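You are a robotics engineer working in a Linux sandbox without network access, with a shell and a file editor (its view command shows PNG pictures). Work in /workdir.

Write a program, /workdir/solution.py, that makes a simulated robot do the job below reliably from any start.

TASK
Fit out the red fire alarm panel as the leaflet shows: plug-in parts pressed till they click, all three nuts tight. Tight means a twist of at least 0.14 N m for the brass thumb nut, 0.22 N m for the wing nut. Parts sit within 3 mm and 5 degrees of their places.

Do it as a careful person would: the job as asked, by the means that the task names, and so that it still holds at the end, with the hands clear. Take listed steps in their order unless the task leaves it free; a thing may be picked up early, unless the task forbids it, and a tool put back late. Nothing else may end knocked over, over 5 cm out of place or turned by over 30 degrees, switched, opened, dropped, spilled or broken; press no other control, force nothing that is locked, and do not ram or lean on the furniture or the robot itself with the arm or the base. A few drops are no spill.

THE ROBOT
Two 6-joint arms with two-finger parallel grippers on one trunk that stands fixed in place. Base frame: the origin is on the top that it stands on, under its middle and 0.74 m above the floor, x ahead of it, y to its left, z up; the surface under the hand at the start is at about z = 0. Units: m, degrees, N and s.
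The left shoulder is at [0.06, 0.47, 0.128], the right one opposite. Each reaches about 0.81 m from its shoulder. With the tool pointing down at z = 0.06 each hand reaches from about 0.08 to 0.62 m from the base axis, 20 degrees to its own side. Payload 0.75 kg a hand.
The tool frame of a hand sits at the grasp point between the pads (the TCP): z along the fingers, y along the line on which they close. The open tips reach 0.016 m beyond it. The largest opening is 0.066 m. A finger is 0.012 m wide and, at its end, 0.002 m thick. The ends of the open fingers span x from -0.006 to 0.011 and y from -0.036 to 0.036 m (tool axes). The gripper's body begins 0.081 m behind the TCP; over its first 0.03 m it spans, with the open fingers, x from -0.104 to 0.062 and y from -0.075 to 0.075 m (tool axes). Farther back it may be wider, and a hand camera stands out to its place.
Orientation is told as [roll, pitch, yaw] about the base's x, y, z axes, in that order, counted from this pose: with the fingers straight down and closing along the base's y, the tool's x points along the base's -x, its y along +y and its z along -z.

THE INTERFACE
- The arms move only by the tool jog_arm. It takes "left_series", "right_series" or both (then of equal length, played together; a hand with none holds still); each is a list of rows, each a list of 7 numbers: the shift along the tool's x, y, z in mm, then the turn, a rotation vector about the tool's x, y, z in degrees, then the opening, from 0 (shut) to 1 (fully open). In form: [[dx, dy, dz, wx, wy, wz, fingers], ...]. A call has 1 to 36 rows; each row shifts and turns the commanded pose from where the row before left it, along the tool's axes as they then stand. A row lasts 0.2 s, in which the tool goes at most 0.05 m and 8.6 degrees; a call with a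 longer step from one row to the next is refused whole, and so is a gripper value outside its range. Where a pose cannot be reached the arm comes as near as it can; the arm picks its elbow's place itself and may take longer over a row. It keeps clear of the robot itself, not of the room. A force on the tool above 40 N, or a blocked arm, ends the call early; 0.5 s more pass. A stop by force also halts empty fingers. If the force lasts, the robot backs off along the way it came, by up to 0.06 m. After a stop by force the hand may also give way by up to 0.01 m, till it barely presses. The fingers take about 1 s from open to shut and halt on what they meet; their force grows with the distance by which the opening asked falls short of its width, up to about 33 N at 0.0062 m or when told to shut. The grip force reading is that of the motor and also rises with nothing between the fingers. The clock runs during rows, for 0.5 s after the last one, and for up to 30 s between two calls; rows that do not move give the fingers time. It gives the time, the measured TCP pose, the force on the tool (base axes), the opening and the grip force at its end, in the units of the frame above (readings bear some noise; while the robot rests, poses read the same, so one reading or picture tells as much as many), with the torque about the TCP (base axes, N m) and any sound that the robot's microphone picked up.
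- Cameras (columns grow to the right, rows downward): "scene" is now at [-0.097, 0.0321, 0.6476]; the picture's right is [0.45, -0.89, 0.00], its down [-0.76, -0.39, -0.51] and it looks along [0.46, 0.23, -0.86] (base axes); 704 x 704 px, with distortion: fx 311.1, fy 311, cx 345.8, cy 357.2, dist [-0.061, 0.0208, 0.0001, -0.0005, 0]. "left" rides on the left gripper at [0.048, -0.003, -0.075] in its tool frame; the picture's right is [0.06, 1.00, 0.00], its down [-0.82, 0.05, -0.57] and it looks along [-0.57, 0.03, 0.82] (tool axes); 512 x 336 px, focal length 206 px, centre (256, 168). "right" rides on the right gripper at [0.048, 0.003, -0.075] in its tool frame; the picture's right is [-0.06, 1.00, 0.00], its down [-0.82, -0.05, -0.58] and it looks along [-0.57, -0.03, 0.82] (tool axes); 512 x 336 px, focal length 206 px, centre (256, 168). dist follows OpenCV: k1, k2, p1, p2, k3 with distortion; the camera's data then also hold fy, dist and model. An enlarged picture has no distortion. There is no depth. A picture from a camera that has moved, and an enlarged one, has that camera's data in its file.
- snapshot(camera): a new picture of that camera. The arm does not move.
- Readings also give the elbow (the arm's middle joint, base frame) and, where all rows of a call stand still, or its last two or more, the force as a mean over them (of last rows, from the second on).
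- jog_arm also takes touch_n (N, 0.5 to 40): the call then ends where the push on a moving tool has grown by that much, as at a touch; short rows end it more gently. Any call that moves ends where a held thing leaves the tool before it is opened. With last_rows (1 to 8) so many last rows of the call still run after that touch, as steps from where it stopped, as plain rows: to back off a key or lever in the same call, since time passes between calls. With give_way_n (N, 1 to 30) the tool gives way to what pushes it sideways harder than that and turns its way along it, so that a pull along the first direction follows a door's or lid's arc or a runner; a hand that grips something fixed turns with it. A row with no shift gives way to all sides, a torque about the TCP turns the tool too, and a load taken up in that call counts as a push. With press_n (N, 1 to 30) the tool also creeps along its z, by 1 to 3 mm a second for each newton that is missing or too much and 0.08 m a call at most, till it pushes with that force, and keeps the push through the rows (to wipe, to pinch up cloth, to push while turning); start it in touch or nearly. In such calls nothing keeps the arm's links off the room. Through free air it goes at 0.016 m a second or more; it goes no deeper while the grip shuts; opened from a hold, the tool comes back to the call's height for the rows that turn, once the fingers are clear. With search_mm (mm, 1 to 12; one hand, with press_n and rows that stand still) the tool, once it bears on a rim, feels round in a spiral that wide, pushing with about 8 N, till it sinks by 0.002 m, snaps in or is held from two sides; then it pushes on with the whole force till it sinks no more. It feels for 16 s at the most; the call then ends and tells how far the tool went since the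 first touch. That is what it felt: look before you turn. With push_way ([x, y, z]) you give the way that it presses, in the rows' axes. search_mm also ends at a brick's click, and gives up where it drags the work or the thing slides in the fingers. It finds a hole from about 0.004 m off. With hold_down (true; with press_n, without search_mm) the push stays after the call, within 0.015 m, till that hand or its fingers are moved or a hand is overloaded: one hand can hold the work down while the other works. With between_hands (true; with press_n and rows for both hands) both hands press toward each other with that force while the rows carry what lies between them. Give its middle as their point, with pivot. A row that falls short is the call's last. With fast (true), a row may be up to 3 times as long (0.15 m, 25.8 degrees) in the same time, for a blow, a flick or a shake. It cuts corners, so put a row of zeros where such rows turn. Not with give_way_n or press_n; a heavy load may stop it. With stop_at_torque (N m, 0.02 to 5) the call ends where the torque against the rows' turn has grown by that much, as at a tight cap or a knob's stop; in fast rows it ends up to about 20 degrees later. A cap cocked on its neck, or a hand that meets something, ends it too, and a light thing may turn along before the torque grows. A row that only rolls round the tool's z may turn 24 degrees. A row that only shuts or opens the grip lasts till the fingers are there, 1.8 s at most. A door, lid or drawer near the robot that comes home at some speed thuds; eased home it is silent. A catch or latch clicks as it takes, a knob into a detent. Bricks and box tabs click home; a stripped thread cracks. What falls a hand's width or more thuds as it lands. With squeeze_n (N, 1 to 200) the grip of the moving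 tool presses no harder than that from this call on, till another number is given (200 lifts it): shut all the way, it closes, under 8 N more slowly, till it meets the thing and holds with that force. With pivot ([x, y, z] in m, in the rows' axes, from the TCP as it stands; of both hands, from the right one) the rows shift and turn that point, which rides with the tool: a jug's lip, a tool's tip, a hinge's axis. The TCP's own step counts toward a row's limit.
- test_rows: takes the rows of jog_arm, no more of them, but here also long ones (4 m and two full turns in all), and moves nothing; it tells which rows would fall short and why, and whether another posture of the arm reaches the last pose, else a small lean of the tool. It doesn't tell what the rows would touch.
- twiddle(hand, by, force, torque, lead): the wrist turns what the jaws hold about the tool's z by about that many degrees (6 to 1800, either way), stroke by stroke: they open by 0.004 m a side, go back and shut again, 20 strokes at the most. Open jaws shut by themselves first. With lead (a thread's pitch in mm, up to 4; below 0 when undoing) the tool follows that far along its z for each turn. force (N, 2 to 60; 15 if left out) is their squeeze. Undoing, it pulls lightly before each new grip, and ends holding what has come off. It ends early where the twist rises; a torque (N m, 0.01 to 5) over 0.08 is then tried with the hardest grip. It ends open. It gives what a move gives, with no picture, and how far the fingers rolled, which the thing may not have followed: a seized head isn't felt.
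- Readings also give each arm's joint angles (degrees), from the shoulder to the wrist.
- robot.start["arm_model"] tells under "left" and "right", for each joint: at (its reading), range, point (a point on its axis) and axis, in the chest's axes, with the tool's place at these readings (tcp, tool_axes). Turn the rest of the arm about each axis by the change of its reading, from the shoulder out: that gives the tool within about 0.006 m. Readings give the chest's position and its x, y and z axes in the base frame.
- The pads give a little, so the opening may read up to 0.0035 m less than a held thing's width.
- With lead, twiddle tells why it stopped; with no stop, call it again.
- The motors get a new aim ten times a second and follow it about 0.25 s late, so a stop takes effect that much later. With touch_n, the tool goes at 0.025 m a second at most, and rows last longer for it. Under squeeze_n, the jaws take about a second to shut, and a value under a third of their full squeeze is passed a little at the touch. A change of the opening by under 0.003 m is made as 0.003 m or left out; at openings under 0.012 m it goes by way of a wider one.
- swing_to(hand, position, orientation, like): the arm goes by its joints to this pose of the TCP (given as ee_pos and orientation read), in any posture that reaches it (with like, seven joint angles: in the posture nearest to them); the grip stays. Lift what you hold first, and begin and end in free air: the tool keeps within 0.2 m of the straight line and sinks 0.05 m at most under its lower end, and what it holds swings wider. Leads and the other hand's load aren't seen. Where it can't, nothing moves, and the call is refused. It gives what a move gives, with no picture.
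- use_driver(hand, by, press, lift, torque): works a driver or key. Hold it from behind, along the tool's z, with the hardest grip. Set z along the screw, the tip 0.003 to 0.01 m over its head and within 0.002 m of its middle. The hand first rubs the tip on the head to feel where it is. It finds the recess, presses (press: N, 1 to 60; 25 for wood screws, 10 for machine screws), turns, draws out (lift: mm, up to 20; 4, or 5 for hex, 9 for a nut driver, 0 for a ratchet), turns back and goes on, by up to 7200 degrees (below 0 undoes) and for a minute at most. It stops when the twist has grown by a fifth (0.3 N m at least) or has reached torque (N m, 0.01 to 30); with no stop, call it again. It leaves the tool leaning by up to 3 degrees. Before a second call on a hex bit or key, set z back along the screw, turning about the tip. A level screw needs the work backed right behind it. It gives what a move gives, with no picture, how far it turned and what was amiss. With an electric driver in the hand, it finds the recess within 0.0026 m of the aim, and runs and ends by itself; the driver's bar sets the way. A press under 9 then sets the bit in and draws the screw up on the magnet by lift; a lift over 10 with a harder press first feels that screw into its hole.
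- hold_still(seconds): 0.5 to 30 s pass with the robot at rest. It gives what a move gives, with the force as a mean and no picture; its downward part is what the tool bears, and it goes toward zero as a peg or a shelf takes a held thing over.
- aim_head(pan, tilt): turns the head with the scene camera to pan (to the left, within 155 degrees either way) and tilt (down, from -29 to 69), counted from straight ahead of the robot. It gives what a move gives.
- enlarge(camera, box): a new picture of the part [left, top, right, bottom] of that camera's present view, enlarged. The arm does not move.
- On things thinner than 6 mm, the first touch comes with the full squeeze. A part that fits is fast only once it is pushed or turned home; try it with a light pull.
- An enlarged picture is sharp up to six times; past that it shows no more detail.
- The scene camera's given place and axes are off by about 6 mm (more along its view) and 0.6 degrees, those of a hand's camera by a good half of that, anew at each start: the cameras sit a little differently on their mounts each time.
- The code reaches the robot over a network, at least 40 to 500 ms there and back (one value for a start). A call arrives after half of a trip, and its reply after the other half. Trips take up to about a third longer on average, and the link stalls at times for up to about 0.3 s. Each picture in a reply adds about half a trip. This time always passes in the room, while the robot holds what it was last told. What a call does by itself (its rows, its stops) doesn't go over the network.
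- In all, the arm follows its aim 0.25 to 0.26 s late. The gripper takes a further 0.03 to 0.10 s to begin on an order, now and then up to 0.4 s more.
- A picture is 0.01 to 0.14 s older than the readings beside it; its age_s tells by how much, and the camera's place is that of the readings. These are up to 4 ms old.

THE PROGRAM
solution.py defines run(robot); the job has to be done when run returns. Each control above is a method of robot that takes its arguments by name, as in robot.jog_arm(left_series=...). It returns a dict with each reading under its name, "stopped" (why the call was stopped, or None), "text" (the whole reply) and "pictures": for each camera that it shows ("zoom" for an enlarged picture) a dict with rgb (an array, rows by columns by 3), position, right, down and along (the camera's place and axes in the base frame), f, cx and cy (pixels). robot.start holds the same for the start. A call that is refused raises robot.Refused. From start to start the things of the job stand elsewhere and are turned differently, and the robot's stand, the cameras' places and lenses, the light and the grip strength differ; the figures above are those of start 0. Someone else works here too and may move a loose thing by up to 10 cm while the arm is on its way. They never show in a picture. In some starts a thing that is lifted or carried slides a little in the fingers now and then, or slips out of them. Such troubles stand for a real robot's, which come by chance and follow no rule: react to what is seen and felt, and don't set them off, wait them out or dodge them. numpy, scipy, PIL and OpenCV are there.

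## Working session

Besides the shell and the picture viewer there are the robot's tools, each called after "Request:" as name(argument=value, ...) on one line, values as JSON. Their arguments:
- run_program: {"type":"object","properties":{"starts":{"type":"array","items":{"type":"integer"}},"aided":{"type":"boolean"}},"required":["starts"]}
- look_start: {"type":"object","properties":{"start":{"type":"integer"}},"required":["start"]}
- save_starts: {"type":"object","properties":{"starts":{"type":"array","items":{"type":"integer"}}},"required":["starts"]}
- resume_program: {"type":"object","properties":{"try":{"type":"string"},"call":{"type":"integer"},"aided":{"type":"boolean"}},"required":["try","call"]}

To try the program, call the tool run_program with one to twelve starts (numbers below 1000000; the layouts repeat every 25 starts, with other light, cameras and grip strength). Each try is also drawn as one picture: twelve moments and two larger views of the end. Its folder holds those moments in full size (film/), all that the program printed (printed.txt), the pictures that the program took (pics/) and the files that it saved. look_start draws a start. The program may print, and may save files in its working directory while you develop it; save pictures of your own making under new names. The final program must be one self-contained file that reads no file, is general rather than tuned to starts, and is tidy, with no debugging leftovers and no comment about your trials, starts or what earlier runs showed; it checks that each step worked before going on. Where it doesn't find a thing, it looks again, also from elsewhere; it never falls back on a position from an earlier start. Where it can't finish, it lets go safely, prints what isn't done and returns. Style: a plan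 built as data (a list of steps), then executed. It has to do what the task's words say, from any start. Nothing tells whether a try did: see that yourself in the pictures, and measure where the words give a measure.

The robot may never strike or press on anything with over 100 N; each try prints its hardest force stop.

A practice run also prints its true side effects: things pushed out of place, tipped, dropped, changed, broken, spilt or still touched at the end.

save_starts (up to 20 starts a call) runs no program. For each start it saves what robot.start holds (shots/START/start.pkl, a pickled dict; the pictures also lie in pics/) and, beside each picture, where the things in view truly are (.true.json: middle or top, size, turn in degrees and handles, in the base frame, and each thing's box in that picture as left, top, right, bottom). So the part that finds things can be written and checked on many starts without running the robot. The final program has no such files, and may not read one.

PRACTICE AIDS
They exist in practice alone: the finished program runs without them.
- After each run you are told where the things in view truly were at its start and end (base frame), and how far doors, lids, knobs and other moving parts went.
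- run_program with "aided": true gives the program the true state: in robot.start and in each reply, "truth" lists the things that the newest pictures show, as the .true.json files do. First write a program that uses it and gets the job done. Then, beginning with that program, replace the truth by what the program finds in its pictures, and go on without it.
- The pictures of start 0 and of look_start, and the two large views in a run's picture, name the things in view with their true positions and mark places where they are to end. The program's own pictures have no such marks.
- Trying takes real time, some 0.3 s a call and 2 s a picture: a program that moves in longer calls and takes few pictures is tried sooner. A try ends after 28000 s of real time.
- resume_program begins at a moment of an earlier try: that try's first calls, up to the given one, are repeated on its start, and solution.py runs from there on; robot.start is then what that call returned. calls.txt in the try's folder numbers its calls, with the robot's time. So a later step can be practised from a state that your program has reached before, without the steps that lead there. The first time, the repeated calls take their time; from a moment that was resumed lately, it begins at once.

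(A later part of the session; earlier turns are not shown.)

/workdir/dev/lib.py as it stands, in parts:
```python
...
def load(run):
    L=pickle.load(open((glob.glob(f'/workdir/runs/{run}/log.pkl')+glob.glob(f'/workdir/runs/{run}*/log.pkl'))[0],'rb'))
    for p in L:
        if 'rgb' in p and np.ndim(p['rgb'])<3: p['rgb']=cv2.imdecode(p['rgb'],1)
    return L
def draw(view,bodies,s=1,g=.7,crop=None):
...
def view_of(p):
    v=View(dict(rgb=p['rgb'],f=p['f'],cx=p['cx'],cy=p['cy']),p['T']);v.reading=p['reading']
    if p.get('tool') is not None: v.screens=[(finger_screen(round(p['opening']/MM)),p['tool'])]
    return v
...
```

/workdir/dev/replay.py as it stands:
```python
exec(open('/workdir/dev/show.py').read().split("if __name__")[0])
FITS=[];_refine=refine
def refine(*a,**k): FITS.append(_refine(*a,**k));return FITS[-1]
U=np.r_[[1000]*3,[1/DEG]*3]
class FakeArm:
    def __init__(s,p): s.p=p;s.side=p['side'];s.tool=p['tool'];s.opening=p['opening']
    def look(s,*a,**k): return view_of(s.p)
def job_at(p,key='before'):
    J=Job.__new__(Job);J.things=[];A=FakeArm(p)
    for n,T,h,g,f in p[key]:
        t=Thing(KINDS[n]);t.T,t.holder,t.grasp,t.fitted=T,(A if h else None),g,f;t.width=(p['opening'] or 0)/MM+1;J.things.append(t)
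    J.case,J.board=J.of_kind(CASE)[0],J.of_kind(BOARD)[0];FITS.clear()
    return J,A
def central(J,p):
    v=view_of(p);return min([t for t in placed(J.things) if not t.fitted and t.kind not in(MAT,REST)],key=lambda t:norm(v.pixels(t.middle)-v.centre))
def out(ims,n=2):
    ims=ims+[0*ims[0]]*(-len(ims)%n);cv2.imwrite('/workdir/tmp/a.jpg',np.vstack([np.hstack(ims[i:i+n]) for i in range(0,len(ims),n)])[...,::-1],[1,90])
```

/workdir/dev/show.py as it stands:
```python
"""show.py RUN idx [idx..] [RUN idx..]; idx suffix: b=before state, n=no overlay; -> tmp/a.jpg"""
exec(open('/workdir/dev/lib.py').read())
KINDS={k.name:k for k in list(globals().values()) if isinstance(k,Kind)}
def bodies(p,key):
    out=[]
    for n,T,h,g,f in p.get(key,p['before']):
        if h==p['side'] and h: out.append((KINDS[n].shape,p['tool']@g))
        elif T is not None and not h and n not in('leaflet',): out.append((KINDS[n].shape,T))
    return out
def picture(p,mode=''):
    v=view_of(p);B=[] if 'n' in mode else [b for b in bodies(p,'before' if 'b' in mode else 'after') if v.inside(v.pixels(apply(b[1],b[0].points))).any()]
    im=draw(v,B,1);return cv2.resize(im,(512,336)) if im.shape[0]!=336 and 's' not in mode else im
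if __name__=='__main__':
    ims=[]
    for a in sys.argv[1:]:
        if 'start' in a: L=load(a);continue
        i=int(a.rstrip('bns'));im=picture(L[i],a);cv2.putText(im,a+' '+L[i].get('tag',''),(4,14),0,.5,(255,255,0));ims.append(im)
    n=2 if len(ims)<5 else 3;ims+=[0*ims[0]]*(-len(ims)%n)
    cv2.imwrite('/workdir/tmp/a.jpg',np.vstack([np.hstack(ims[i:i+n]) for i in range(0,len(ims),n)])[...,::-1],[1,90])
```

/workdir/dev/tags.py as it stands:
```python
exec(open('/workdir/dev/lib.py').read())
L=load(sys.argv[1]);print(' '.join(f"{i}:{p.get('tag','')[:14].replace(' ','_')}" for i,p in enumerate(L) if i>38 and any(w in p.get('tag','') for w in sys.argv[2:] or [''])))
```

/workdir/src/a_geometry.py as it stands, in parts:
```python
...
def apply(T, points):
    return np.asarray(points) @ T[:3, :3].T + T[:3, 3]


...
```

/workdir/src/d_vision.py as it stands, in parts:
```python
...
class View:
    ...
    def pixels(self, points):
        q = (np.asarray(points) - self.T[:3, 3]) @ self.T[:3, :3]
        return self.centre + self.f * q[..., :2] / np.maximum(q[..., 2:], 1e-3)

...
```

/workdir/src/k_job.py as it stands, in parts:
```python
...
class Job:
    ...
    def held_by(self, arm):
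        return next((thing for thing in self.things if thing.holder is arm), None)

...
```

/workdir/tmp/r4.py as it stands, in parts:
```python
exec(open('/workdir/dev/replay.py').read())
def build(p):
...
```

```bash
cd /workdir && for k in 0 1 3 4 5 6 7 8 9; do echo "== $k"; grep -A9 "entered" runs/016_start$k/trace.txt | grep -E "entered|push=|!!" | cut -c1-200 | sed 's/stopped in row.*measured one/STOP/; s/stopped in row.*//' | head -14; done
```

```text
== 0
  entered h -0.5 tilt 0
  entered h 3.7 tilt 2
  entered h 3.8 tilt 30
   610s l n=2 d=[ 0.   0.1 -0.1] err=[ 0.   0.1  0.9  0.1  0.  -0.1] F=[-7.2  2.3 20.2] push=10  
   611s l n=2 d=[ 0.3  0.1 -0.3] err=[ 0.3  0.1  0.7 -0.  -0.1 -0.1] F=[ 0.  -2.2 32.6] push=16  
   !! STOP [] [409.2 380.6  56.6] [ -27.1   2
   613s l n=2 d=[ 0.1  0.3 -0.2] err=[ 0.1  0.3  0.8  0.1  0.1 -0.3] F=[ 1.4 -1.9 39.6] push=22 
  entered h -3.6 tilt 71
   646s l n=2 d=[ -0.7   0.9 -13.9] err=[ -0.7   0.9 -12.9  -0.2   1.1  -0.4] F=[ 3.  -1.7  4.4] push=10  
   648s l n=2 d=[  1.6   0.  -15.1] err=[  1.6   0.  -14.1  -0.5   1.1  -0.8] F=[ 0.3  0.  12.2] push=16  
   650s l n=2 d=[ 2.8  0.3 -4.7] err=[ 2.8  0.3 -3.7 -0.7  1.4 -1.6] F=[-9.4  5.  34.9] push=22  
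   !! STOP [] [408.3 350.7  50.4] [ -39.    4
   651s l n=2 d=[ 0.2 -0.   0.2] err=[ 0.2 -0.   1.2  0.1  0.2 -0.2] F=[ 0.5 -1.2  1.4] push=28 
== 1
  entered h -0.2 tilt 29
  entered h 3.3 tilt 14
  entered h 2.6 tilt 17
   564s l n=2 d=[-0.2 -0.1 -0. ] err=[-0.2 -0.1  1.  -0.2 -0.1 -0.2] F=[-2.9  4.  21.2] push=10  
   565s l n=2 d=[ 0.  -0.1 -0.4] err=[ 0.  -0.1  0.6  0.   0.   0.1] F=[ 2.1 -3.4 32.7] push=16  
   567s l n=2 d=[ 0.1 -0.2 -2.8] err=[ 0.1 -0.2 -1.8 -0.1 -0.1 -0.1] F=[-0.5  0.9 35.7] push=22  
   !! STOP [] [418.5  28.8  43.1] [-56.1  41.
   568s l n=2 d=[-1.2  1.5 -8.3] err=[-1.2  1.5 -7.3  0.6  0.5 -0.1] F=[ 2.5 -4.3  1.9] push=28 
  entered h -0.6 tilt 18
   590s l n=2 d=[-1.2  1.1 -9.3] err=[-1.2  1.1 -8.3  0.9  0.2 -0.2] F=[ 3.5 -7.3 18.2] push=10  
   591s l n=2 d=[-0.1 -0.1 -0.8] err=[-0.1 -0.1  0.2 -0.  -0.  -0.1] F=[ 2.5 -6.9 32.6] push=16  
   !! STOP [] [415.   30.7  42.1] [-56.8  41.
   593s l n=2 d=[0.2 0.2 0.3] err=[ 0.2  0.2  1.3  0.1 -0.2  0. ] F=[-0.  -1.2 37.6] push=22 
  entered h -2.6 tilt 28
== 3
  entered h 0.2 tilt 15
  entered h 1.6 tilt 2
   282s l n=2 d=[ 0.  -0.1 -3. ] err=[ 0.  -0.1 -2.   0.2  0.1 -0. ] F=[-0.4  0.8 16.6] push=10  
   284s l n=2 d=[-0.8 -0.4 -4.4] err=[-0.8 -0.4 -3.4  0.1  0.3  0. ] F=[ 7.4 -7.5 32. ] push=16  ['snap']
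   !! STOP [] [383.1 188.8  57. ] [-41.1  21.
   285s l n=2 d=[-0.2  0.1 -1.3] err=[-0.2  0.1 -0.3 -0.  -0.2 -0.1] F=[ 7.  -6.4 39.6] push=22 
  entered h 5.2 tilt 7
   304s l n=2 d=[-0.   0.1 -0.1] err=[-0.   0.1  0.9 -0.  -0.1  0. ] F=[ 1.7 -2.7 19.4] push=10  
   306s l n=2 d=[ 0.   0.2 -0.3] err=[ 0.   0.2  0.7  0.  -0.  -0.1] F=[ 7.4 -8.6 33.9] push=16  
   !! STOP [] [382.6 191.9  66.3] [-43.4  16.
   307s l n=2 d=[-0.2  0.1 -0.4] err=[-0.2  0.1  0.6 -0.1 -0.1  0.1] F=[ 5.9 -6.  39.5] push=22 
  entered h 5.6 tilt 6
   327s l n=2 d=[-0.1  0.1 -0.2] err=[-0.1  0.1  0.8  0.   0.1 -0.1] F=[ 0.6 -1.5 22.7] push=10  
   329s l n=2 d=[-0.1  0.2 -0.5] err=[-0.1  0.2  0.5  0.1 -0.  -0.1] F=[-2.2  0.3 31.4] push=16  
== 4
  entered h 1.5 tilt 15
   160s r n=2 d=[ 0.1 -0.1 -0.2] err=[ 0.1 -0.1  0.8 -0.1 -0.1  0.1] F=[-4.3 -4.3 24.6] push=10  
   161s r n=2 d=[-0.2 -0.1 -1.3] err=[-0.2 -0.1 -0.3 -0.1  0.1 -0.1] F=[-5.6 -2.8 33.9] push=16  ['snap']
   !! STOP [] [ 288.3 -134.7   61.9] [  62.1
   162s r n=2 d=[-0.1  0.1  0.2] err=[-0.1  0.1  1.2  0.  -0.  -0. ] F=[-1.6 -2.7 -1.1] push=22 
  entered h -0.0 tilt 16
   176s r n=2 d=[ 0.1 -0.2 -0.1] err=[ 0.1 -0.2  0.9  0.1 -0.1 -0.1] F=[-1.   1.9 19.8] push=10  
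   177s r n=2 d=[ 0.1 -0.  -0.1] err=[ 0.1 -0.   0.9  0.  -0.3  0. ] F=[-1.6  0.1 28.4] push=16  
   !! STOP [] [ 279.2 -139.    62.1] [  63.5
   178s r n=2 d=[-0.1  0.1  0.1] err=[-0.1  0.1  1.1  0.1  0.   0. ] F=[-1.7  1.  39. ] push=22 
   !! STOP [] [ 289.  -120.5  165.6] [  63.5   -0.   105.2  -17.8   56.6 -105.7]
  entered h -2.0 tilt 22
  entered h 0.4 tilt 42
  entered h 0.8 tilt 13
== 5
  entered h -0.4 tilt 30
  entered h 4.0 tilt 1
  entered h 5.8 tilt 1
   638s r n=2 d=[ 0.  -0.2 -1.2] err=[ 0.  -0.2 -0.2  0.2 -0.2 -0.1] F=[15.6 20.2 26.6] push=10  
   !! STOP [] [420.9 -42.5  48.7] [ 49.6  48
   640s r n=2 d=[ 0.1 -0.6 -3.4] err=[ 0.1 -0.6 -2.4  0.1 -0.1  0. ] F=[-3.6 -4.5 -2.2] push=16 
  entered h 2.1 tilt 0
   697s r n=2 d=[-0.   0.1 -1. ] err=[-0.   0.1 -0.  -0.1 -0.1  0.1] F=[ 1.6  1.7 20.7] push=10  ['snap']
   698s r n=2 d=[ 0.   0.4 -0.5] err=[ 0.   0.4  0.5  0.1 -0.1 -0. ] F=[-7.3 -8.8 27.3] push=16  
   700s r n=2 d=[-0.2  0.1 -4.1] err=[-0.2  0.1 -3.1 -0.1  0.2 -0. ] F=[-3.  -4.1 35.2] push=22  
   !! STOP [] [422.2 -41.8  42.3] [ 49.9  48
   701s r n=2 d=[ 0.3 -0.3 -1.3] err=[ 0.3 -0.3 -0.3  0.4  0.4 -0.6] F=[10.8 13.2 15. ] push=28 
  entered h 2.0 tilt 5
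   720s r n=2 d=[ 0.1 -0.1 -0.9] err=[ 0.1 -0.1  0.1  0.1  0.   0.1] F=[13.2 14.2 25.2] push=10  ['snap']
== 6
  entered h 0.4 tilt 1
   194s r n=2 d=[ 0.1 -0.2 -0.4] err=[ 0.1 -0.2  0.6  0.  -0.  -0.1] F=[ 0.6 -1.3 21.7] push=10  
   195s r n=2 d=[-0.  -0.2 -0.9] err=[-0.  -0.2  0.1  0.  -0.1  0. ] F=[ 1.  -0.3 29.5] push=16  
   196s r n=2 d=[-0.7 -0.3 -7.1] err=[-0.7 -0.3 -6.1 -0.3  0.3  0. ] F=[ 5.3  3.9 32.5] push=22  
   !! STOP [] [ 397.3 -135.5   31.5] [  44.5
   198s r n=2 d=[-0.9 -0.1 -8. ] err=[-0.9 -0.1 -7.  -0.3  0.5  0. ] F=[ 4.9  3.7 41.4] push=28 
  entered h -1.7 tilt 22
   220s r n=2 d=[-3.5 -0.8 -9.6] err=[-3.5 -0.8 -8.6 -0.6  1.1  0.2] F=[ 4.3  1.7 14.6] push=10  
   221s r n=2 d=[ 0.4 -0.5 -0.8] err=[ 0.4 -0.5  0.2  0.2  0.1 -0.2] F=[-2.5 -3.8 28.1] push=16  
   !! STOP [] [ 405.9 -134.6   31.3] [38.3 4
   222s r n=2 d=[ 0.1 -0.  -2.3] err=[ 0.1 -0.  -1.3  0.1  0.1 -0. ] F=[ 3.8 -0.5 37.2] push=22 
  entered h -3.7 tilt 21
   239s r n=2 d=[ -1.4  -2.  -11. ] err=[ -1.4  -2.  -10.   -0.6   1.1  -0.3] F=[ 7.5  4.  14.1] push=10  
   240s r n=2 d=[ 0.1 -0.1 -0.3] err=[ 0.1 -0.1  0.7  0.2  0.1 -0.1] F=[ 9.8  5.  34.7] push=16  
== 7
  entered h -0.4 tilt 18
  entered h 1.2 tilt 1
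   288s l n=2 d=[ 0.  -0.3 -0.5] err=[ 0.  -0.3  0.5 -0.  -0.2 -0.1] F=[ 4.5 -3.9 29.3] push=10  
   290s l n=2 d=[-0.3  0.2 -1.1] err=[-0.3  0.2 -0.1 -0.1 -0.1  0. ] F=[ 1.3 -2.3 35.1] push=16  
   !! STOP [] [418.8 360.3  45. ] [ -17.8   1
   291s l n=2 d=[-0.1  0.2 -1.1] err=[-0.1  0.2 -0.1 -0.1 -0.3  0. ] F=[ 5.  -2.8 40.6] push=22 
  entered h 3.3 tilt 20
   313s l n=2 d=[ 0.1 -0.1 -0.1] err=[ 0.1 -0.1  0.9 -0.2  0.   0.1] F=[ 0.6  0.5 25.7] push=10  
   !! STOP [] [419.2 360.7  53. ] [ -7.2  11.
   315s l n=2 d=[ 0.1 -0.1  0.2] err=[ 0.1 -0.1  1.2  0.  -0.1  0.2] F=[ 6.8  0.1 39.1] push=16 
  entered h 2.2 tilt 11
   350s l n=2 d=[ 0.2 -0.1 -0.5] err=[ 0.2 -0.1  0.5  0.  -0.1  0.1] F=[ 6.8 -0.5 32.5] push=10  
   !! STOP [] [421.7 361.6  42.5] [-11.6  12.
   352s l n=2 d=[-0.   0.   0.2] err=[-0.   0.   1.2 -0.  -0.1  0.1] F=[ 3.5 -0.7 41.8] push=16 
== 8
  entered h -0.5 tilt 0
  entered h 3.3 tilt 14
  entered h -0.2 tilt 1
   424s l n=2 d=[-0.2 -0.  -0.3] err=[-0.2 -0.   0.7 -0.  -0.  -0. ] F=[-1.1  2.  32.8] push=10  
   !! STOP [] [207.5 227.2  43.4] [-59.7  -2.
   425s l n=2 d=[ 0.1  0.1 -0.7] err=[ 0.1  0.1  0.3 -0.2 -0.  -0. ] F=[-2.2  1.3 39.6] push=16 
  entered h 0.1 tilt 1
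   444s l n=2 d=[ 0.  -0.1 -0.5] err=[ 0.  -0.1  0.5 -0.1 -0.1 -0. ] F=[-1.3  3.7 29.4] push=10  
   446s l n=2 d=[-0.  -0.2 -1.2] err=[-0.  -0.2 -0.2 -0.2 -0.  -0. ] F=[-2.5  2.9 36.5] push=16  
   !! STOP [] [209.6 224.1  41.5] [-59.8  -1.
   447s l n=2 d=[ 0.3  0.1 -0.2] err=[ 0.3  0.1  0.8 -0.2 -0.1 -0.1] F=[-1.5  1.6  1.1] push=22 
  entered h 3.6 tilt 1
   465s l n=2 d=[ 0.1 -0.  -3.6] err=[ 0.1 -0.  -2.6  0.4  0.2 -0. ] F=[ 3.8 -5.4 16.8] push=10  ['snap']
   467s l n=2 d=[-0.1  0.1 -0.5] err=[-0.1  0.1  0.5 -0.1 -0.1 -0. ] F=[ 2.  -2.1 32.6] push=16  
== 9
  entered h -0.6 tilt 0
  entered h 1.8 tilt 1
   254s l n=2 d=[ 0.3 -0.7 -1.5] err=[ 0.3 -0.7 -0.5  0.2 -0.2 -0.1] F=[ 1.3 -0.6 24. ] push=10  ['snap']
   256s l n=2 d=[-0.3  0.2 -0.9] err=[-0.3  0.2  0.1 -0.1 -0.1  0.1] F=[ 1.8 -0.8 32.2] push=16  
   258s l n=2 d=[-0.2 -0.1 -2.3] err=[-0.2 -0.1 -1.3 -0.1  0.   0. ] F=[-0.7  1.1 36.5] push=22  
   !! STOP [] [411.  247.3  42.2] [ -33.5   1
   259s l n=2 d=[ 0.2  0.  -1.9] err=[ 0.2  0.  -0.9  0.1 -0.  -0.1] F=[-1.7  1.6  0.5] push=28 
  entered h 3.8 tilt 2
   281s l n=2 d=[ 0.   0.2 -0.3] err=[ 0.   0.2  0.7 -0.3  0.   0. ] F=[ 5.7 -5.8 25.2] push=10  
   !! STOP [] [409.7 248.7  44.7] [ -31.9   1
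   283s l n=2 d=[-0.   0.   0.4] err=[-0.   0.   1.4 -0.  -0.1 -0.1] F=[ 8.6 -6.5 37.2] push=16 
  entered h -5.7 tilt 1
   344s l n=2 d=[-1.4  0.7 -5.6] err=[-1.4  0.7 -4.6  0.3  0.7  0. ] F=[ 1.1 -0.9 17.7] push=10  
   345s l n=2 d=[-0.1 -0.1 -0.5] err=[-0.1 -0.1  0.5 -0.1  0.  -0.1] F=[-1.6  0.7 32. ] push=16  
```

```bash
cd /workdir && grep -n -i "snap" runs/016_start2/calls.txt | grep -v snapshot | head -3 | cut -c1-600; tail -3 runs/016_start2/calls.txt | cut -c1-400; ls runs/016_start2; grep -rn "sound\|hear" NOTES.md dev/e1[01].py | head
```

```text
278 376.9 s jog_arm
279 378.8 s jog_arm
280 379.7 s swing_to
calls.txt
film
film.png
joints.pkl
log.pkl
pics
printed.txt
solution.py
trace.txt
dev/e11.py:24:            tr('  stroke',k,' '.join(log),A.opening,A.sounds)
```

```bash
cd /workdir && grep -l -r "snap'" runs/01[0-5]*/printed.txt runs/01[0-5]*/trace.txt 2>/dev/null | head; grep -h -r -i "snap'" runs/01[0-5]*/printed.txt | head -3 | cut -c1-400
```

```text
runs/014_start4/trace.txt
```

```bash
cd /workdir && sed -n '/STEP 1 /,/STEP 3/p' runs/016_start0/trace.txt | cut -c1-170 | sed -n '18,150p'
```

```text
  held #52 [0.58, 0.59, 0.57, 0.31, 0.58] 36 [-0.  -0.  -0.5  0.3 -0.5  0. ] o=18.5
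 route thumb nut l cost 0.3 w=20.0 cpu 27
 * insert
   232s l n=24 d=[286.9 400.3  14. ] err=[-0.4 -0.7 -1.1 -0.2  0.2  0. ] F=[ 1.  -1.   4.7]   
  held #53 [0.67] 36 [-0.2  0.   0.2 -0.  -0.2 -0. ] o=18.5
  panel #53 0.49 118 [-1.4 -1.3  0.1  0.  -0.  -0.2]
   235s l n=3 d=[  0.5  -1.1 -13.7] err=[ 1.  -0.3 -0.1  0.   0.1  0. ] F=[1.9 0.6 5.7]   
  held #54 [0.68] 35 [ 0.1 -0.  -0.2 -0.1 -0.1 -0. ] o=18.5
  panel #54 0.52 197 [ 0. -0.  0.  0.  0. -0.]
   237s l n=1 d=[-0.7 -0.2 -2.5] err=[ 0.3 -0.4 -0.  -0.2  0.1 -0. ] F=[2.7 0.2 4.9]   
   238s l n=1 d=[-0.5  0.9 -2.5] err=[-0.2  0.5  0.  -0.  -0.1  0. ] F=[1.8 1.  4.8]   
   239s l n=1 d=[ 0.6 -0.1 -1. ] err=[ 0.5  0.4 -0.3 -0.  -0.1  0. ] F=[2.1 1.3 5.8]   
   240s l n=1 d=[-1.1 -0.1 -1.3] err=[-0.6  0.3 -1.  -0.   0.1  0. ] F=[3.1 0.3 4.6]   
   242s l n=1 d=[ 0.1 -0.  -1.2] err=[-0.5  0.3  0.7  0.   0.1  0. ] F=[-0.6  1.4  5.8]   
   243s l n=1 d=[ 0.4 -0.2 -0.4] err=[ 0.4 -0.2  2.1  0.  -0.1 -0. ] F=[-0.1 -0.2 14.4] push=2  
TROUBLE the thumb nut did not enter its seat
 * recover
   245s l n=1 d=[ 0.6  0.9 -2.1] err=[ 0.6  0.9 -2.1  0.3  0.2 -0.1] F=[ 3.8 -0.6 -3.4]   
   247s l n=5 d=[ 0.4 -0.3 29.3] err=[ 0.4 -0.3 -0.7  0.   0.2  0.2] F=[ 0.3  0.1 -9.3]   
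 route thumb nut l cost 0.3 w=20.0 cpu 28
 * insert
   249s l n=2 d=[-0.5 -0.5 -3.3] err=[ 0.4  0.1  0.1  0.2 -0.   0.1] F=[ 2.2 -0.4  4.5]   
  held #55 [0.67] 36 [ 1.3  0.1  0.  -0.1  3.4  0. ] o=17.8
  panel #55 0.65 119 [-0.3 -0.4  0.1  0.  -0.   0.1]
   251s l n=3 d=[ -1.2  -0.8 -14.8] err=[-0.3 -0.5 -0.1  0.3  0.1 -0.3] F=[-12.1   0.4   1.1]   
  held #56 [0.79] 36 [ 0.1  0.  -0.2 -0.   0.2  0. ] o=17.8
  panel #56 0.46 203 [ 0.3 -0.1 -0.4 -0.1  0.1  0. ]
   253s l n=1 d=[ 1.2 -0.8 -1. ] err=[ 0.7 -1.3  1.4  0.1 -0.4 -0.1] F=[-8.9  0.9  1.3]   
   255s l n=1 d=[-0.8  1.2 -2.9] err=[-0.2 -0.1 -0.5 -0.3  0.1 -0.2] F=[-10.4   0.5  -1. ]   
   256s l n=1 d=[ 1.3  0.5 -2.1] err=[ 1.2  0.4  0.4 -0.2 -0.   0.3] F=[ 2.8 -0.4  5.2]   
   257s l n=1 d=[-0.7  0.1 -0.6] err=[ 0.4  0.5  0.1 -0.2 -0.1  0.3] F=[2.  0.2 4.6]   
   258s l n=1 d=[-0.4 -0.  -0.5] err=[ 0.   0.5 -0.2  0.2 -0.1 -0.3] F=[3.9 0.3 3. ]   
   260s l n=1 d=[-0.2 -0.6 -0.3] err=[-0.1  0.  -0.3 -0.   0.1 -0.3] F=[1.1 0.3 4.5]   
   261s l n=1 d=[ 0.2 -0.1 -1.5] err=[ 0.1 -0.1  0.9 -0.   0.  -0.2] F=[ 3.5  0.1 11.2]   
   262s l n=1 d=[ 0.5  0.2 -0.3] err=[ 0.6  0.   0.6 -0.1 -0.2 -0.1] F=[3.1 0.2 7.2]   
   264s l n=1 d=[ 0.5  1.8 -3.7] err=[ 0.5  1.8 -1.2  0.5  0.1  0.5] F=[3.7 1.8 7.4] push=2  
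   265s l n=1 d=[-0.  -0.  -0.2] err=[-0.  -0.   2.3 -0.1 -0.1  0. ] F=[ 2.3  2.8 17.9] push=2  
  entered h 3.7 tilt 2
  held #57 [0.72] 36 [ 0.2 -0.  -0.3 -0.3 -1.2  0. ] o=17.8
  let go [ 1.2  2.1  0.  -0.6  0.4  0.4]
   267s l n=1 d=[-0.   0.   0.1] err=[-0.   0.   0.1  0.  -0.   0. ] F=[-1.2  0.3  0.7]   
   grip 27 -> 27.7 0.2 moved [ 0.   0.1  0.1  0.1 -0.   0.4] 
   271s l n=5 d=[-0.9  1.  38.4] err=[-0.9  1.  -1.6  0.3  0.1  0.1] F=[-0.1  0.2 -8.2]   
 * tighten
   281s l n=37 d=[  1.7  -0.1 -12.1] err=[-0.  -0.2 -0.9  0.2  0.   0.2] F=[2.1 0.3 3.8]   
  nut #58 [0.74] [1.3 1.7 4.2] 0.0
   roll 0.7 q6=-161.3 tw=-0.04 lag=0.2 o=27.7 d=[-0.3 -0.2 -0.3] 
   284s l n=1 d=[ 1.7  1.6 -5.4] err=[ 0.2 -0.5  1.6 -0.1 -0.2 -0.1] F=[ 1.  -1.5  4.7]   
   285s l n=1 d=[-0.2  0.1 -5.9] err=[-0.  -0.4  1.1  0.  -0.  -0.1] F=[ 2.4 -0.6  5.1]   
   286s l n=1 d=[-0.1  0.1 -6.6] err=[-0.1 -0.3  0.4 -0.  -0.  -0.1] F=[ 2.8 -1.5  5.8]   
   288s l n=1 d=[-0.1  0.1 -4.9] err=[-0.2 -0.2  0.8 -0.  -0.  -0.1] F=[ 1.4 -1.   5.3]   
   289s l n=1 d=[-0.3  0.1 -0.4] err=[-0.6 -0.1  0.4 -0.  -0.  -0.1] F=[ 1.5 -1.9  5.5]   
   grip 0 -> 18.8 33.1 moved [ 0.3  0.3 -0.7  0.   0.1  0. ] 
   292s l n=1 d=[ 0.  -0.  -0.1] err=[ 0.  -0.  -0.1 -0.   0.  -0. ] F=[ 2.9 -1.8 12.6] push=2  
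   roll 325.7 q6=164.4 tw=0.02 lag=0.3 o=18.5 d=[-0.4 -0.6 -0.8] 
   299s l n=1 d=[-0.   0.   0.1] err=[-0.   0.   0.1  0.  -0.   0. ] F=[-0.1 -0.1 -0.5]   
   grip 27 -> 26.7 0.0 moved [0.  0.1 0.1 0.1 0.  0. ] 
  nut #59 [0.73] [0.9 1.7 2.7] -0.7
   roll -314.2 q6=-149.1 tw=-0.05 lag=-0.8 o=26.7 d=[-0.  -0.3  0.1] 
   grip 0 -> 18.5 33.2 moved [ 0.1  0.9  0.3  0.1 -0.   0.9] 
   309s l n=1 d=[-0.   0.1 -0.1] err=[-0.   0.1 -0.1 -0.1 -0.1 -0. ] F=[ 4.6 -0.9  1.9] push=2  
   roll 314.6 q6=163.8 tw=0.11 lag=0.8 o=17.5 d=[ 0.4 -0.2 -0.4] 
   318s l n=1 d=[0. 0. 0.] err=[ 0.   0.   0.   0.   0.  -0.2] F=[-1.2  1.7  0.3]   
   grip 27 -> 27.4 0.1 moved [ 0.   0.1  0.1  0.1 -0.   0.5] 
  nut #60 [0.74] [0.4 2.1 2.7] -0.5
   roll -314.0 q6=-149.3 tw=0.03 lag=-0.9 o=27.4 d=[-0.1 -0.1  0.2] 
   grip 0 -> 17.5 33.0 moved [-0.1 -0.1  0.1  0.1 -0.   0.6] 
   328s l n=1 d=[ 0.  -0.  -0.1] err=[ 0.  -0.  -0.1 -0.   0.  -0. ] F=[ 5.8 -0.7  4.5] push=2  
   roll 314.7 q6=163.7 tw=0.04 lag=0.8 o=17.5 d=[-0.2  0.5 -0.5] 
   334s l n=1 d=[0. 0. 0.] err=[0.  0.  0.  0.1 0.  0.1] F=[ 0.5 -0.6  0.2]   
   grip 27 -> 27.4 0.1 moved [ 0.1  0.1  0.1  0.   0.  -0.1] 
  nut #61 [0.75] [0.2 2.5 2.1] -0.7
   roll -314.6 q6=-150.2 tw=-0.03 lag=-0.8 o=27.4 d=[ 0.1 -0.1  0.2] 
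   342s l n=1 d=[-0.3 -0.  -0.8] err=[ 0.3 -0.3  0.2 -0.3  0.1 -0.2] F=[ 7.8 -1.8  1.6]   
   grip 0 -> 17.5 33.2 moved [-0.2  0.2 -0.3 -0.   0.  -0. ] 
   345s l n=1 d=[ 0.  -0.  -0.1] err=[ 0.  -0.  -0.1  0.2 -0.1 -0. ] F=[ 8.2 -0.9  7. ] push=2  
   roll 315.3 q6=163.9 tw=0.02 lag=0.2 o=17.5 d=[-0.5 -0.2 -0.9] 
   353s l n=1 d=[-0.   0.   0.1] err=[-0.   0.   0.1  0.   0.  -0.2] F=[ 0.5 -0.5  0.2]   
   grip 27 -> 27.4 0.0 moved [ 0.   0.1  0.   0.1 -0.   0.5] 
  nut #62 [0.76] [-0.1  2.6  1.2] -1.2
   roll -313.7 q6=-148.9 tw=-0.05 lag=-1.0 o=27.4 d=[0.1 0.1 0.1] 
   grip 0 -> 17.5 32.7 moved [0.1 0.  0.1 0.1 0.  0.8] 
   363s l n=1 d=[-0.  -0.  -0.1] err=[-0.  -0.  -0.1 -0.1 -0.1 -0. ] F=[ 5.3 -0.5  4.1] push=2  
   roll 180.0 q6=29.5 tw=0.09 lag=0.6 o=17.5 d=[ 0.2 -0.2 -0.3] 
   roll 135.1 q6=164.7 tw=0.12 lag=0.5 o=17.5 d=[-0.3  0.1 -0.3] 
   382s l n=1 d=[0. 0. 0.] err=[ 0.   0.   0.   0.1  0.  -0.1] F=[ 1.   0.4 -0.1]   
   grip 27 -> 27.4 0.0 moved [-0.1  0.1  0.1  0.   0.  -0.1] 
  nut #63 [0.7] [-0.2  2.6  0.4] -1.7
   roll -329.0 q6=-163.5 tw=0.06 lag=-0.8 o=27.4 d=[ 0.2 -0.1  0.3] 
   grip 0 -> 18.5 33.3 moved [-0.  -0.  -0.  -0.  -0.   0.5] 
   391s l n=1 d=[ 0.  0. -0.] err=[ 0.   0.  -0.   0.   0.  -0.1] F=[ 0.9 -0.3  2. ] push=2  
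   roll 180.0 q6=15.2 tw=0.15 lag=0.5 o=17.5 d=[-0.6  0.4 -0.6] 
   roll 149.5 q6=164.8 tw=-0.01 lag=0.3 o=17.5 d=[ 1.4 -0.1  0.1] 
   414s l n=1 d=[ 0.  0. -0.] err=[ 0.   0.  -0.   0.   0.  -0.1] F=[0.9 0.  0.8]   
   grip 27 -> 27.4 0.0 moved [ 0.   0.1  0.   0.   0.  -0. ] 
  nut #64 [0.74] [-0.4  3.   0.1] -1.4
   roll -328.9 q6=-163.6 tw=0.03 lag=-0.6 o=27.4 d=[0.1 0.  0.2] 
   422s l n=1 d=[-0.8  0.  -0.2] err=[ 0.6 -0.1  0.5  0.  -0.3  0.2] F=[-2.   1.3  2.5]   
   grip 0 -> 18.8 33.3 moved [-0.4 -0.2 -0.2 -0.   0.1  0. ] 
   425s l n=1 d=[0. 0. 0.] err=[ 0.   0.   0.   0.   0.1 -0.1] F=[-7.   1.1  5.1] push=2  
   roll 180.0 q6=15.4 tw=0.04 lag=0.4 o=18.8 d=[ 0.  -0.2 -0.4] 
   !! stopped in row 30 (left hand): the torque grew by the amount asked; the commanded pose is now the measured one [] [412.4 410.2  41.9] [ -9.8  10.6 114.1  -0.2  55.5
   roll 149.2 q6=158.6 tw=-0.07 lag=0.0 o=17.5 d=[ 0.1  0.1 -0.5] 
   roll 1.5 q6=158.5 tw=0.23 lag=1.6 o=17.5 d=[-0. -0. -0.] 
   roll 1.5 q6=159.5 tw=0.41 lag=2.0 o=17.5 d=[ 0. -0.  0.] 
   450s l n=1 d=[-0.   0.   0.1] err=[-0.   0.   0.1 -0.1  0.1  0. ] F=[ 4.1 -0.8 -6. ]   
   grip 27 -> 27.4 0.1 moved [ 0.2  0.3  0.2 -0.1 -0.   0.3] 
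   454s l n=5 d=[ 1.5  1.2 44. ] err=[ 1.5  1.2  4.  -0.  -0.7  0.7] F=[-0.1  0.6 -8.6]   
STEP 3 orange plug
```

```bash
cd /workdir && python3 dev/show.py 016_start0 53b 53 54 56 58 64
```

```text
(no output)
```

View /workdir/tmp/a.jpg

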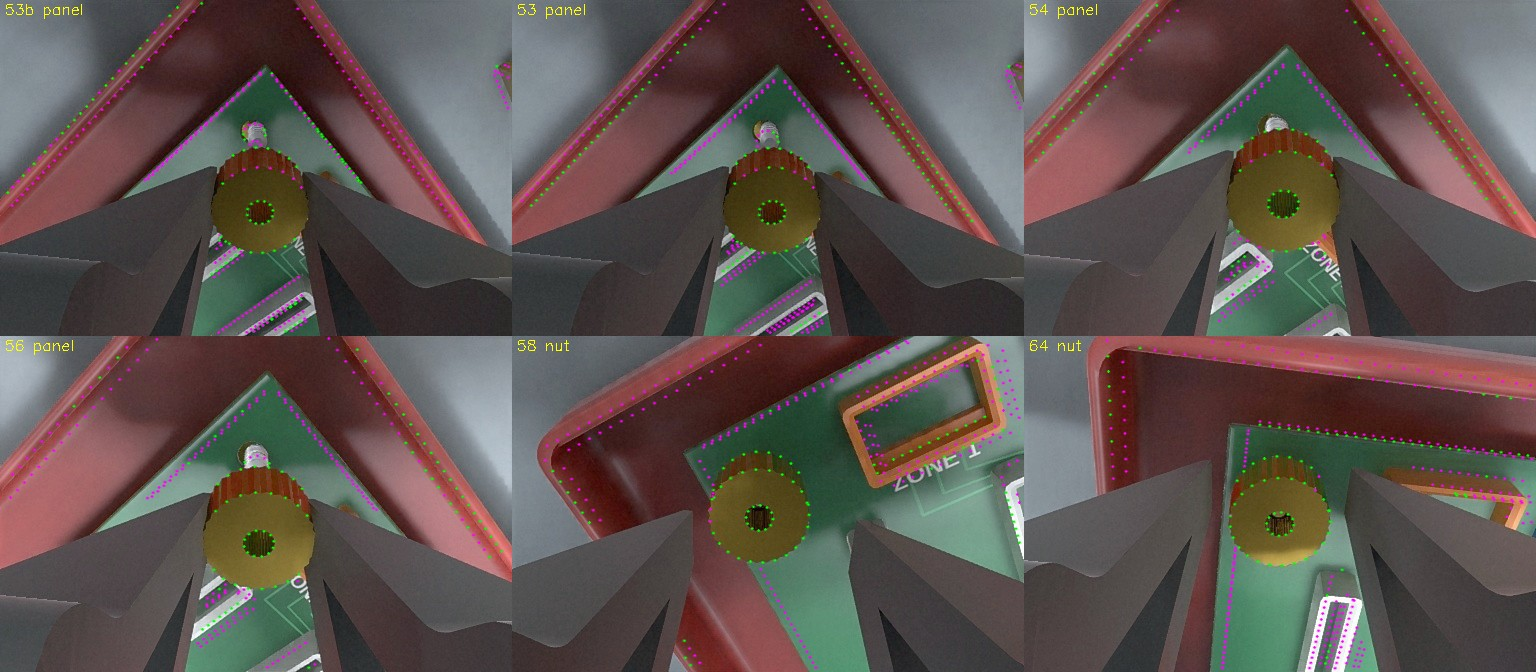

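```bash
cd /workdir && sed -n '/STEP 3/,$p' runs/016_start0/trace.txt | cut -c1-150 | grep -v "n=1 d" | head -70; python3 dev/tags.py 016_start0 exam held panel sight
```

```text
STEP 3 orange plug
 route orange plug rl cost 6.9 w=24 cpu 31
   463s l n=23 d=[-174.6   88.   214.2] err=[-0.2 -0.4  0.8  0.2 -0.3 -0.1] F=[ 2.  -0.9 -7. ]   
 * examine
   468s r n=19 d=[ 158.8  377.2 -237.4] err=[ 0.2  0.8  0.5  0.1 -0.1 -0.2] F=[-11.8 -11.5   0. ]   
  sight #66 [0.81, 0.81, 0.81, 0.47] [ 3.9  0.5  3.5  0.3  1.4 -0.8] at [370.9 -92.6  15.6] low 8.7
   marks 0.1
   marks 0.032
   marks 0.0
   marks -0.056
 route orange plug rl cost 6.8 w=24 cpu 32
 * pick
   474s r n=7 d=[-21.5  22.6   5.1] err=[ 0.3 -1.2  0.7 -0.2 -0.5  0.1] F=[-15.6  -9.2   0.4]   
  sight #67 [0.89, 0.89, 0.89, 0.48] [-0.3 -0.7 -1.6  1.7  2.9  0.5] at [370.5 -93.2  14. ] low 7.2
   476s r n=3 d=[ -0.2  -0.3 -23.8] err=[-0.3 -0.4  0.4 -0.2 -0.1  0.1] F=[-16.   -8.3   1.5]   
  sight #68 [0.62, 0.46] [ 0.3  0.1  0.2  0.2 -0.4 -0.5] at [370.8 -93.2  14.2] low 7.5
   grip 0 -> 22.8 32.8 moved [-0.4  0.   0.1  0.1  0.1  0.3] 
   486s r n=5 d=[-0.3 -0.9 35.1] err=[-0.3 -0.9 -4.9 -0.5  0.7 -0.1] F=[ 1.7  1.4 -7.3]   
  held #69 [0.85] 42 [-0.7  0.   1.2 -0.1  0.3  0.1] o=22.8
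 route orange plug rl cost 5.1 w=24 cpu 34
 * set_down
   494s r n=23 d=[-186.3   33.6  -14.4] err=[ 0.  -0.7 -4.  -0.3  0.5  0.2] F=[10.8 11.1 -5.5]   
  held #70 [0.86] 42 [ 0.2 -0.  -0.4 -0.   0.1  0. ] o=22.8
   497s r n=3 d=[ -0.2   1.  -15.9] err=[-0.   0.2  2.5  0.1 -0.  -0.1] F=[2.  1.1 5.7]   
  let go [ 0.   0.   1.2  0.2  0.1 -0.5]
   grip 31 -> 30.7 0.1 moved [ 0.5 -1.4 -0.9 -0.4 -0.2  0.1] 
   509s r n=5 d=[ 0.  -0.7 35.1] err=[ 0.  -0.7 -4.9 -0.6  0.1 -0.2] F=[ 0.2  1.6 -7.6]   
 route orange plug l cost 1.4 w=24 cpu 35
   514s r n=14 d=[  49.9 -433.1  242.5] err=[ 1.4  0.5 -0.9  0.3  0.4  0. ] F=[ 7.1 -0.4  2.6]   
 * pick
   519s l n=22 d=[ -54.  -559.6 -230.6] err=[ 2.2  0.7  2.7 -0.4  0.4  0.3] F=[-5.2 18.4 -1.2]   
  sight #71 [0.42, 0.73, 0.73, 0.59] [-4.4  2.8 -0.6 -0.3 -1.4 -0.8] at [175.4 -55.8   9.9] low -0.9
   522s l n=4 d=[ -6.3   2.7 -27.7] err=[ 0.8  0.5 -0.4  0.3 -0.1  0.1] F=[-1.   5.2  1.7]   
  sight #72 [0.6, 0.6, 0.6, 0.55] [-0.5  0.1  0.7  0.3  1.5  0.1] at [174.9 -55.7  10.5] low 0.0
   grip 0 -> 22.8 33.3 moved [ 0.4 -1.4 -0.5 -0.4 -0.  -0.1] 
   530s l n=5 d=[-0.3  0.8 33.3] err=[-0.3  0.8 -6.7  0.6  0.1  0. ] F=[-0.6  1.9 -8.3]   
  held #73 [0.63] 50 [-0.3 -0.2 -4.5 -1.9 -9.2 -0.5] o=22.8
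 route orange plug ll cost 4.3 w=24 cpu 36
 * set_down
   535s l n=9 d=[-37.6  49.9 -13.3] err=[-0.   0.2 -4.5  0.5 -0.  -0.1] F=[  3.9 -17.3  -2.9]   
  held #74 [0.76] 47 [ 0.2 -0.1 -0.5 -0.2 -0.3 -0.2] o=22.8
   537s l n=3 d=[ -0.   -1.3 -14.6] err=[-0.2 -1.   3.5 -0.3 -0.2 -0.1] F=[ 0.  -3.1  4.7]   
  let go [ 0.   0.   6.  -0.5 -0.1 -0.1]
   grip 31 -> 30.7 0.0 moved [-0.2 -0.4 -0.1 -0.1  0.1  0. ] 
   548s l n=5 d=[ 0.6  1.2 29. ] err=[  0.6   1.2 -11.    1.1   0.1   0.1] F=[-1.   1.2 -7.5]   
 route orange plug l cost 1.1 w=24 cpu 36
 * pick
   550s l n=3 d=[-1.  4.  1.] err=[  0.5   1.  -10.8   1.3   0.4   0. ] F=[  4.1 -17.9  -1.6]   
  sight #75 [0.77, 0.77, 0.77, 0.54] [ 0.2 -0.6  0.6 -3.8 -0.8 -0.3] at [140.4  -1.7  11.1] low -0.0
   553s l n=3 d=[ -0.2   0.6 -15.7] err=[ 0.4  1.1 -3.8  0.5  0.1  0.1] F=[  5.6 -17.9  -2.4]   
  sight #76 [0.63, 0.46] [ 0.3 -0.3 -0.9 -0.5 -0.7  0.3] at [140.7  -1.9  10.2] low -1.1
TROUBLE the fingers did not get round the orange plug
 * recover
   566s l n=5 d=[ 0.5  0.7 29.2] err=[ 0.5  0.7 -0.8  0.1 -0.1  0.1] F=[ 0.3  0.9 -7.4]   
 route orange plug l cost 1.3 w=13 cpu 36
 * pick
   571s l n=19 d=[ 2.5  5.3 10. ] err=[-0.9  0.6  3.  -0.5 -0.  -0.1] F=[-3.1 13.1 -1.4]   
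  sight #77 [0.74, 0.74, 0.74, 0.73] [-1.  -0.   0.4  4.3  1.6 -0.6] at [139.7  -1.9  10.5] low 0.0
   574s l n=4 d=[  0.3  -2.9 -25.5] err=[-0.1 -0.9  1.7 -0.2 -0.2  0.1] F=[-2.9 15.7 -0.4]   
  sight #78 [0.73, 0.69] [-0.1  0.1  0.1 -0.  -0.1  0.1] at [139.7  -1.8  10.7] low 0.1
   grip 0 -> 11.9 32.6 moved [ 0.1  0.4 -1.6  0.2 -0.2 -0. ] 
   582s l n=5 d=[-0.3  1.2 35.5] err=[-0.3  1.2 -4.5  0.6  0.1  0. ] F=[-0.5  0.2 -7.4]   
  held #79 [0.67] 45 [-0.1 -0.2  0.1  0.4 -1.2 -0.4] o=11.9
 route orange plug l cost 1.3 w=13 cpu 37
 * insert
   588s l n=15 d=[269.2 376.5  11.4] err=[-0.9  1.9 -1.9  0.   0.5  0.4] F=[ 1.8 -1.4  5. ]   
  held #80 [0.5, 0.48, 0.63, 0.5, 0.48] 45 [ 9.7 -1.7 -1.   1.3 20.7 -0.1] o=11.9
  panel #80 0.75 341 [-0.7  3.   0.3  0.1 -0.   0.5]
   591s l n=5 d=[ -1.5   0.4 -10.9] err=[-0.2 -0.8 -0.5  0.  -0.1 -0.1] F=[-11.1   5.8  -1.1]   
  held #81 [0.33, 0.37, 0.37, 0.27, 0.34] 46 [ 1.2 -0.4 -2.6 -0.5  0.4 -0.1] o=11.9
41:examined 42:sight_circuit_ 43:sight_circuit_ 44:held_circuit_b 45:panel 46:panel 47:held_circuit_b 49:examined 50:sight_thumb_nu 51:sight_thumb_nu 52:held_thumb_nut 53:panel 54:panel 55:panel 56:panel 57:held_thumb_nut 66:examined 67:sight_orange_p 68:sight_orange_p 69:held_orange_pl 70:held_orange_pl 71:sight_orange_p 72:sight_orange_p 73:held_orange_pl 74:held_orange_pl 75:sight_orange_p 76:sight_orange_p 77:sight_orange_p 78:sight_orange_p 79:held_orange_pl 80:panel 81:panel 82:panel 83:panel 84:panel 85:panel 86:panel 87:panel
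```

```bash
cd /workdir && python3 dev/show.py 016_start0 66 72 73 74 79 80b 80 81 82
```

```text
(no output)
```

View /workdir/tmp/a.jpg

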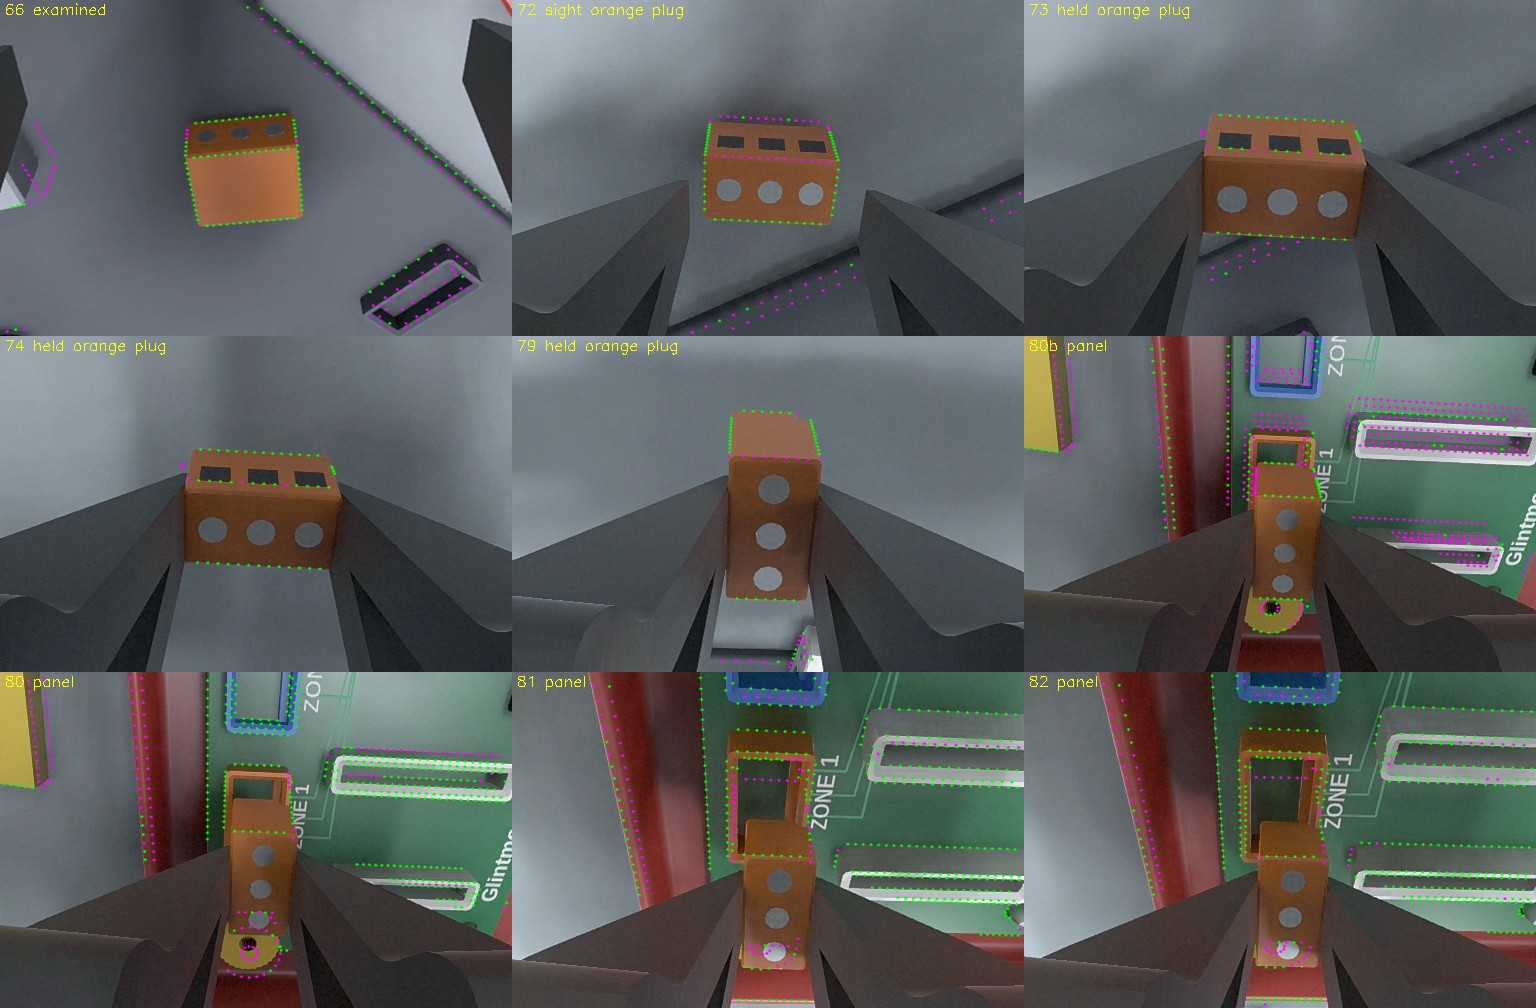

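```bash
cd /workdir && for k in 1 2 3 5 7 8 9 4 6; do echo -n "$k: "; python3 dev/tags.py 016_start$k exam held sight| sed 's/[0-9]*:sight_circuit_ //g; s/[0-9]*:held_circuit_b //g; s/sight_/s/g; s/held_/h/g; s/examined/E/g' | cut -c1-420; done
```

```text
1: 41:E 49:E 50:sthumb_nu 51:sthumb_nu 52:hthumb_nut 55:hthumb_nut 65:E 66:syellow_p 67:syellow_p 68:hyellow_pl 69:hyellow_pl 70:syellow_p 71:syellow_p 72:syellow_p 73:hyellow_pl 74:hyellow_pl 75:syellow_p 76:syellow_p 77:hyellow_pl 86:hyellow_pl 87:syellow_p 88:syellow_p 89:hyellow_pl
2: 41:E 49:E 50:srelay 51:srelay 52:hrelay 53:hrelay 54:srelay 55:srelay 56:hrelay 57:hrelay 58:srelay 59:srelay 60:hrelay
3: 41:E 49:E 50:scard 51:scard 52:hcard 53:hcard 54:scard 55:scard 56:hcard
5: 41:E 49:E 50:sthumb_nu 51:sthumb_nu 52:hthumb_nut 53:hthumb_nut 54:sthumb_nu 55:sthumb_nu 56:hthumb_nut 59:hthumb_nut 69:E 70:sthumb_nu 73:E 74:sthumb_nu 77:E 78:sthumb_nu 81:E 84:E 85:swhite_pl 86:swhite_pl 87:hwhite_plu 88:hwhite_plu 89:swhite_pl 90:swhite_pl 91:hwhite_plu 92:hwhite_plu 93:swhite_pl 94:swhite_pl 95:hwhite_plu 101:hwhite_plu 102:swhite_pl 103:swhite_pl 104:hwhite_plu 109:hwhite_plu 110:swhite_pl 111
7: 41:E 49:E 50:sorange_p 51:sorange_p 52:horange_pl 53:horange_pl 54:sorange_p 55:sorange_p 56:horange_pl 57:horange_pl 58:sorange_p 59:sorange_p 60:horange_pl 71:horange_pl 72:sorange_p 73:sorange_p 74:horange_pl
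8: 41:E 49:E 50:sthumb_nu 51:sthumb_nu 52:hthumb_nut 55:hthumb_nut 64:E 65:sfuse 66:sfuse 67:hfuse 68:hfuse 69:sfuse 70:sfuse 71:hfuse
9: 41:E 49:E 50:swhite_pl 51:swhite_pl 52:hwhite_plu 53:hwhite_plu 54:swhite_pl 55:swhite_pl 56:hwhite_plu 62:hwhite_plu 63:swhite_pl 64:swhite_pl 65:swhite_pl 66:swhite_pl 67:hwhite_plu 73:hwhite_plu 74:swhite_pl 75:swhite_pl 76:hwhite_plu 77:hwhite_plu 78:swhite_pl 79:swhite_pl 80:swhite_pl 81:hwhite_plu
4: 41:E 42:sdisplay 43:sdisplay 44:hdisplay 61:E 63:E 64:spower_su 65:spower_su 66:hpower_sup 67:hpower_sup 68:spower_su 69:spower_su 70:spower_su 71:spower_su 72:spower_su 87:E 88:sbattery 89:sbattery 90:hbattery 98:hbattery 102:hbattery 104:E 105:sbattery 106:sbattery 107:hbattery 111:hbattery 113:E 114:sstrap 115:sstrap 116:hstrap 121:hstrap 124:hstrap 126:E 127:swing_nut 128:swing_nut 129:hwing_nut 133:hwing_nut
6: 41:E 43:E 44:spower_su 45:spower_su 46:hpower_sup 47:hpower_sup 48:spower_su 49:spower_su 50:hpower_sup
```

```bash
cd /workdir && cat > dev/crop.py <<'E'
"""crop.py RUN idx.. : enlarged middle of the held/central part -> tmp/a.jpg"""
exec(open('/workdir/dev/replay.py').read())
ims=[]
for a in sys.argv[1:]:
    if 'start' in a: L=load(a);continue
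    p=L[int(a.rstrip('nb'))];J,A=job_at(p,'before' if 'b' in a or 'after' not in p else 'after');t=J.held_by(A)
    if t: T=p['tool']@t.grasp
    else: t=central(J,p);T=t.T
    v=view_of(p);px=v.pixels(apply(T,t.kind.corners));c=(px.min(0)+px.max(0))/2;r=(px.max(0)-px.min(0)).max()*.68;s=190/r
    im=draw(v,[] if 'n' in a else [(t.shape if hasattr(t,'shape') else t.kind.shape,T)],s,.6);im=cv2.getRectSubPix(im,(380,380),tuple(map(float,(c+.5)*s)))
    cv2.putText(im,a,(4,14),0,.5,(255,255,0));ims.append(im)
out(ims,4)
E
python3 dev/crop.py 016_start0 79n 77n 016_start1 68n 71n 73n 77n 016_start7 54n 56n 60n 016_start9 52n 56n 67n
```

```text
(no output)
```

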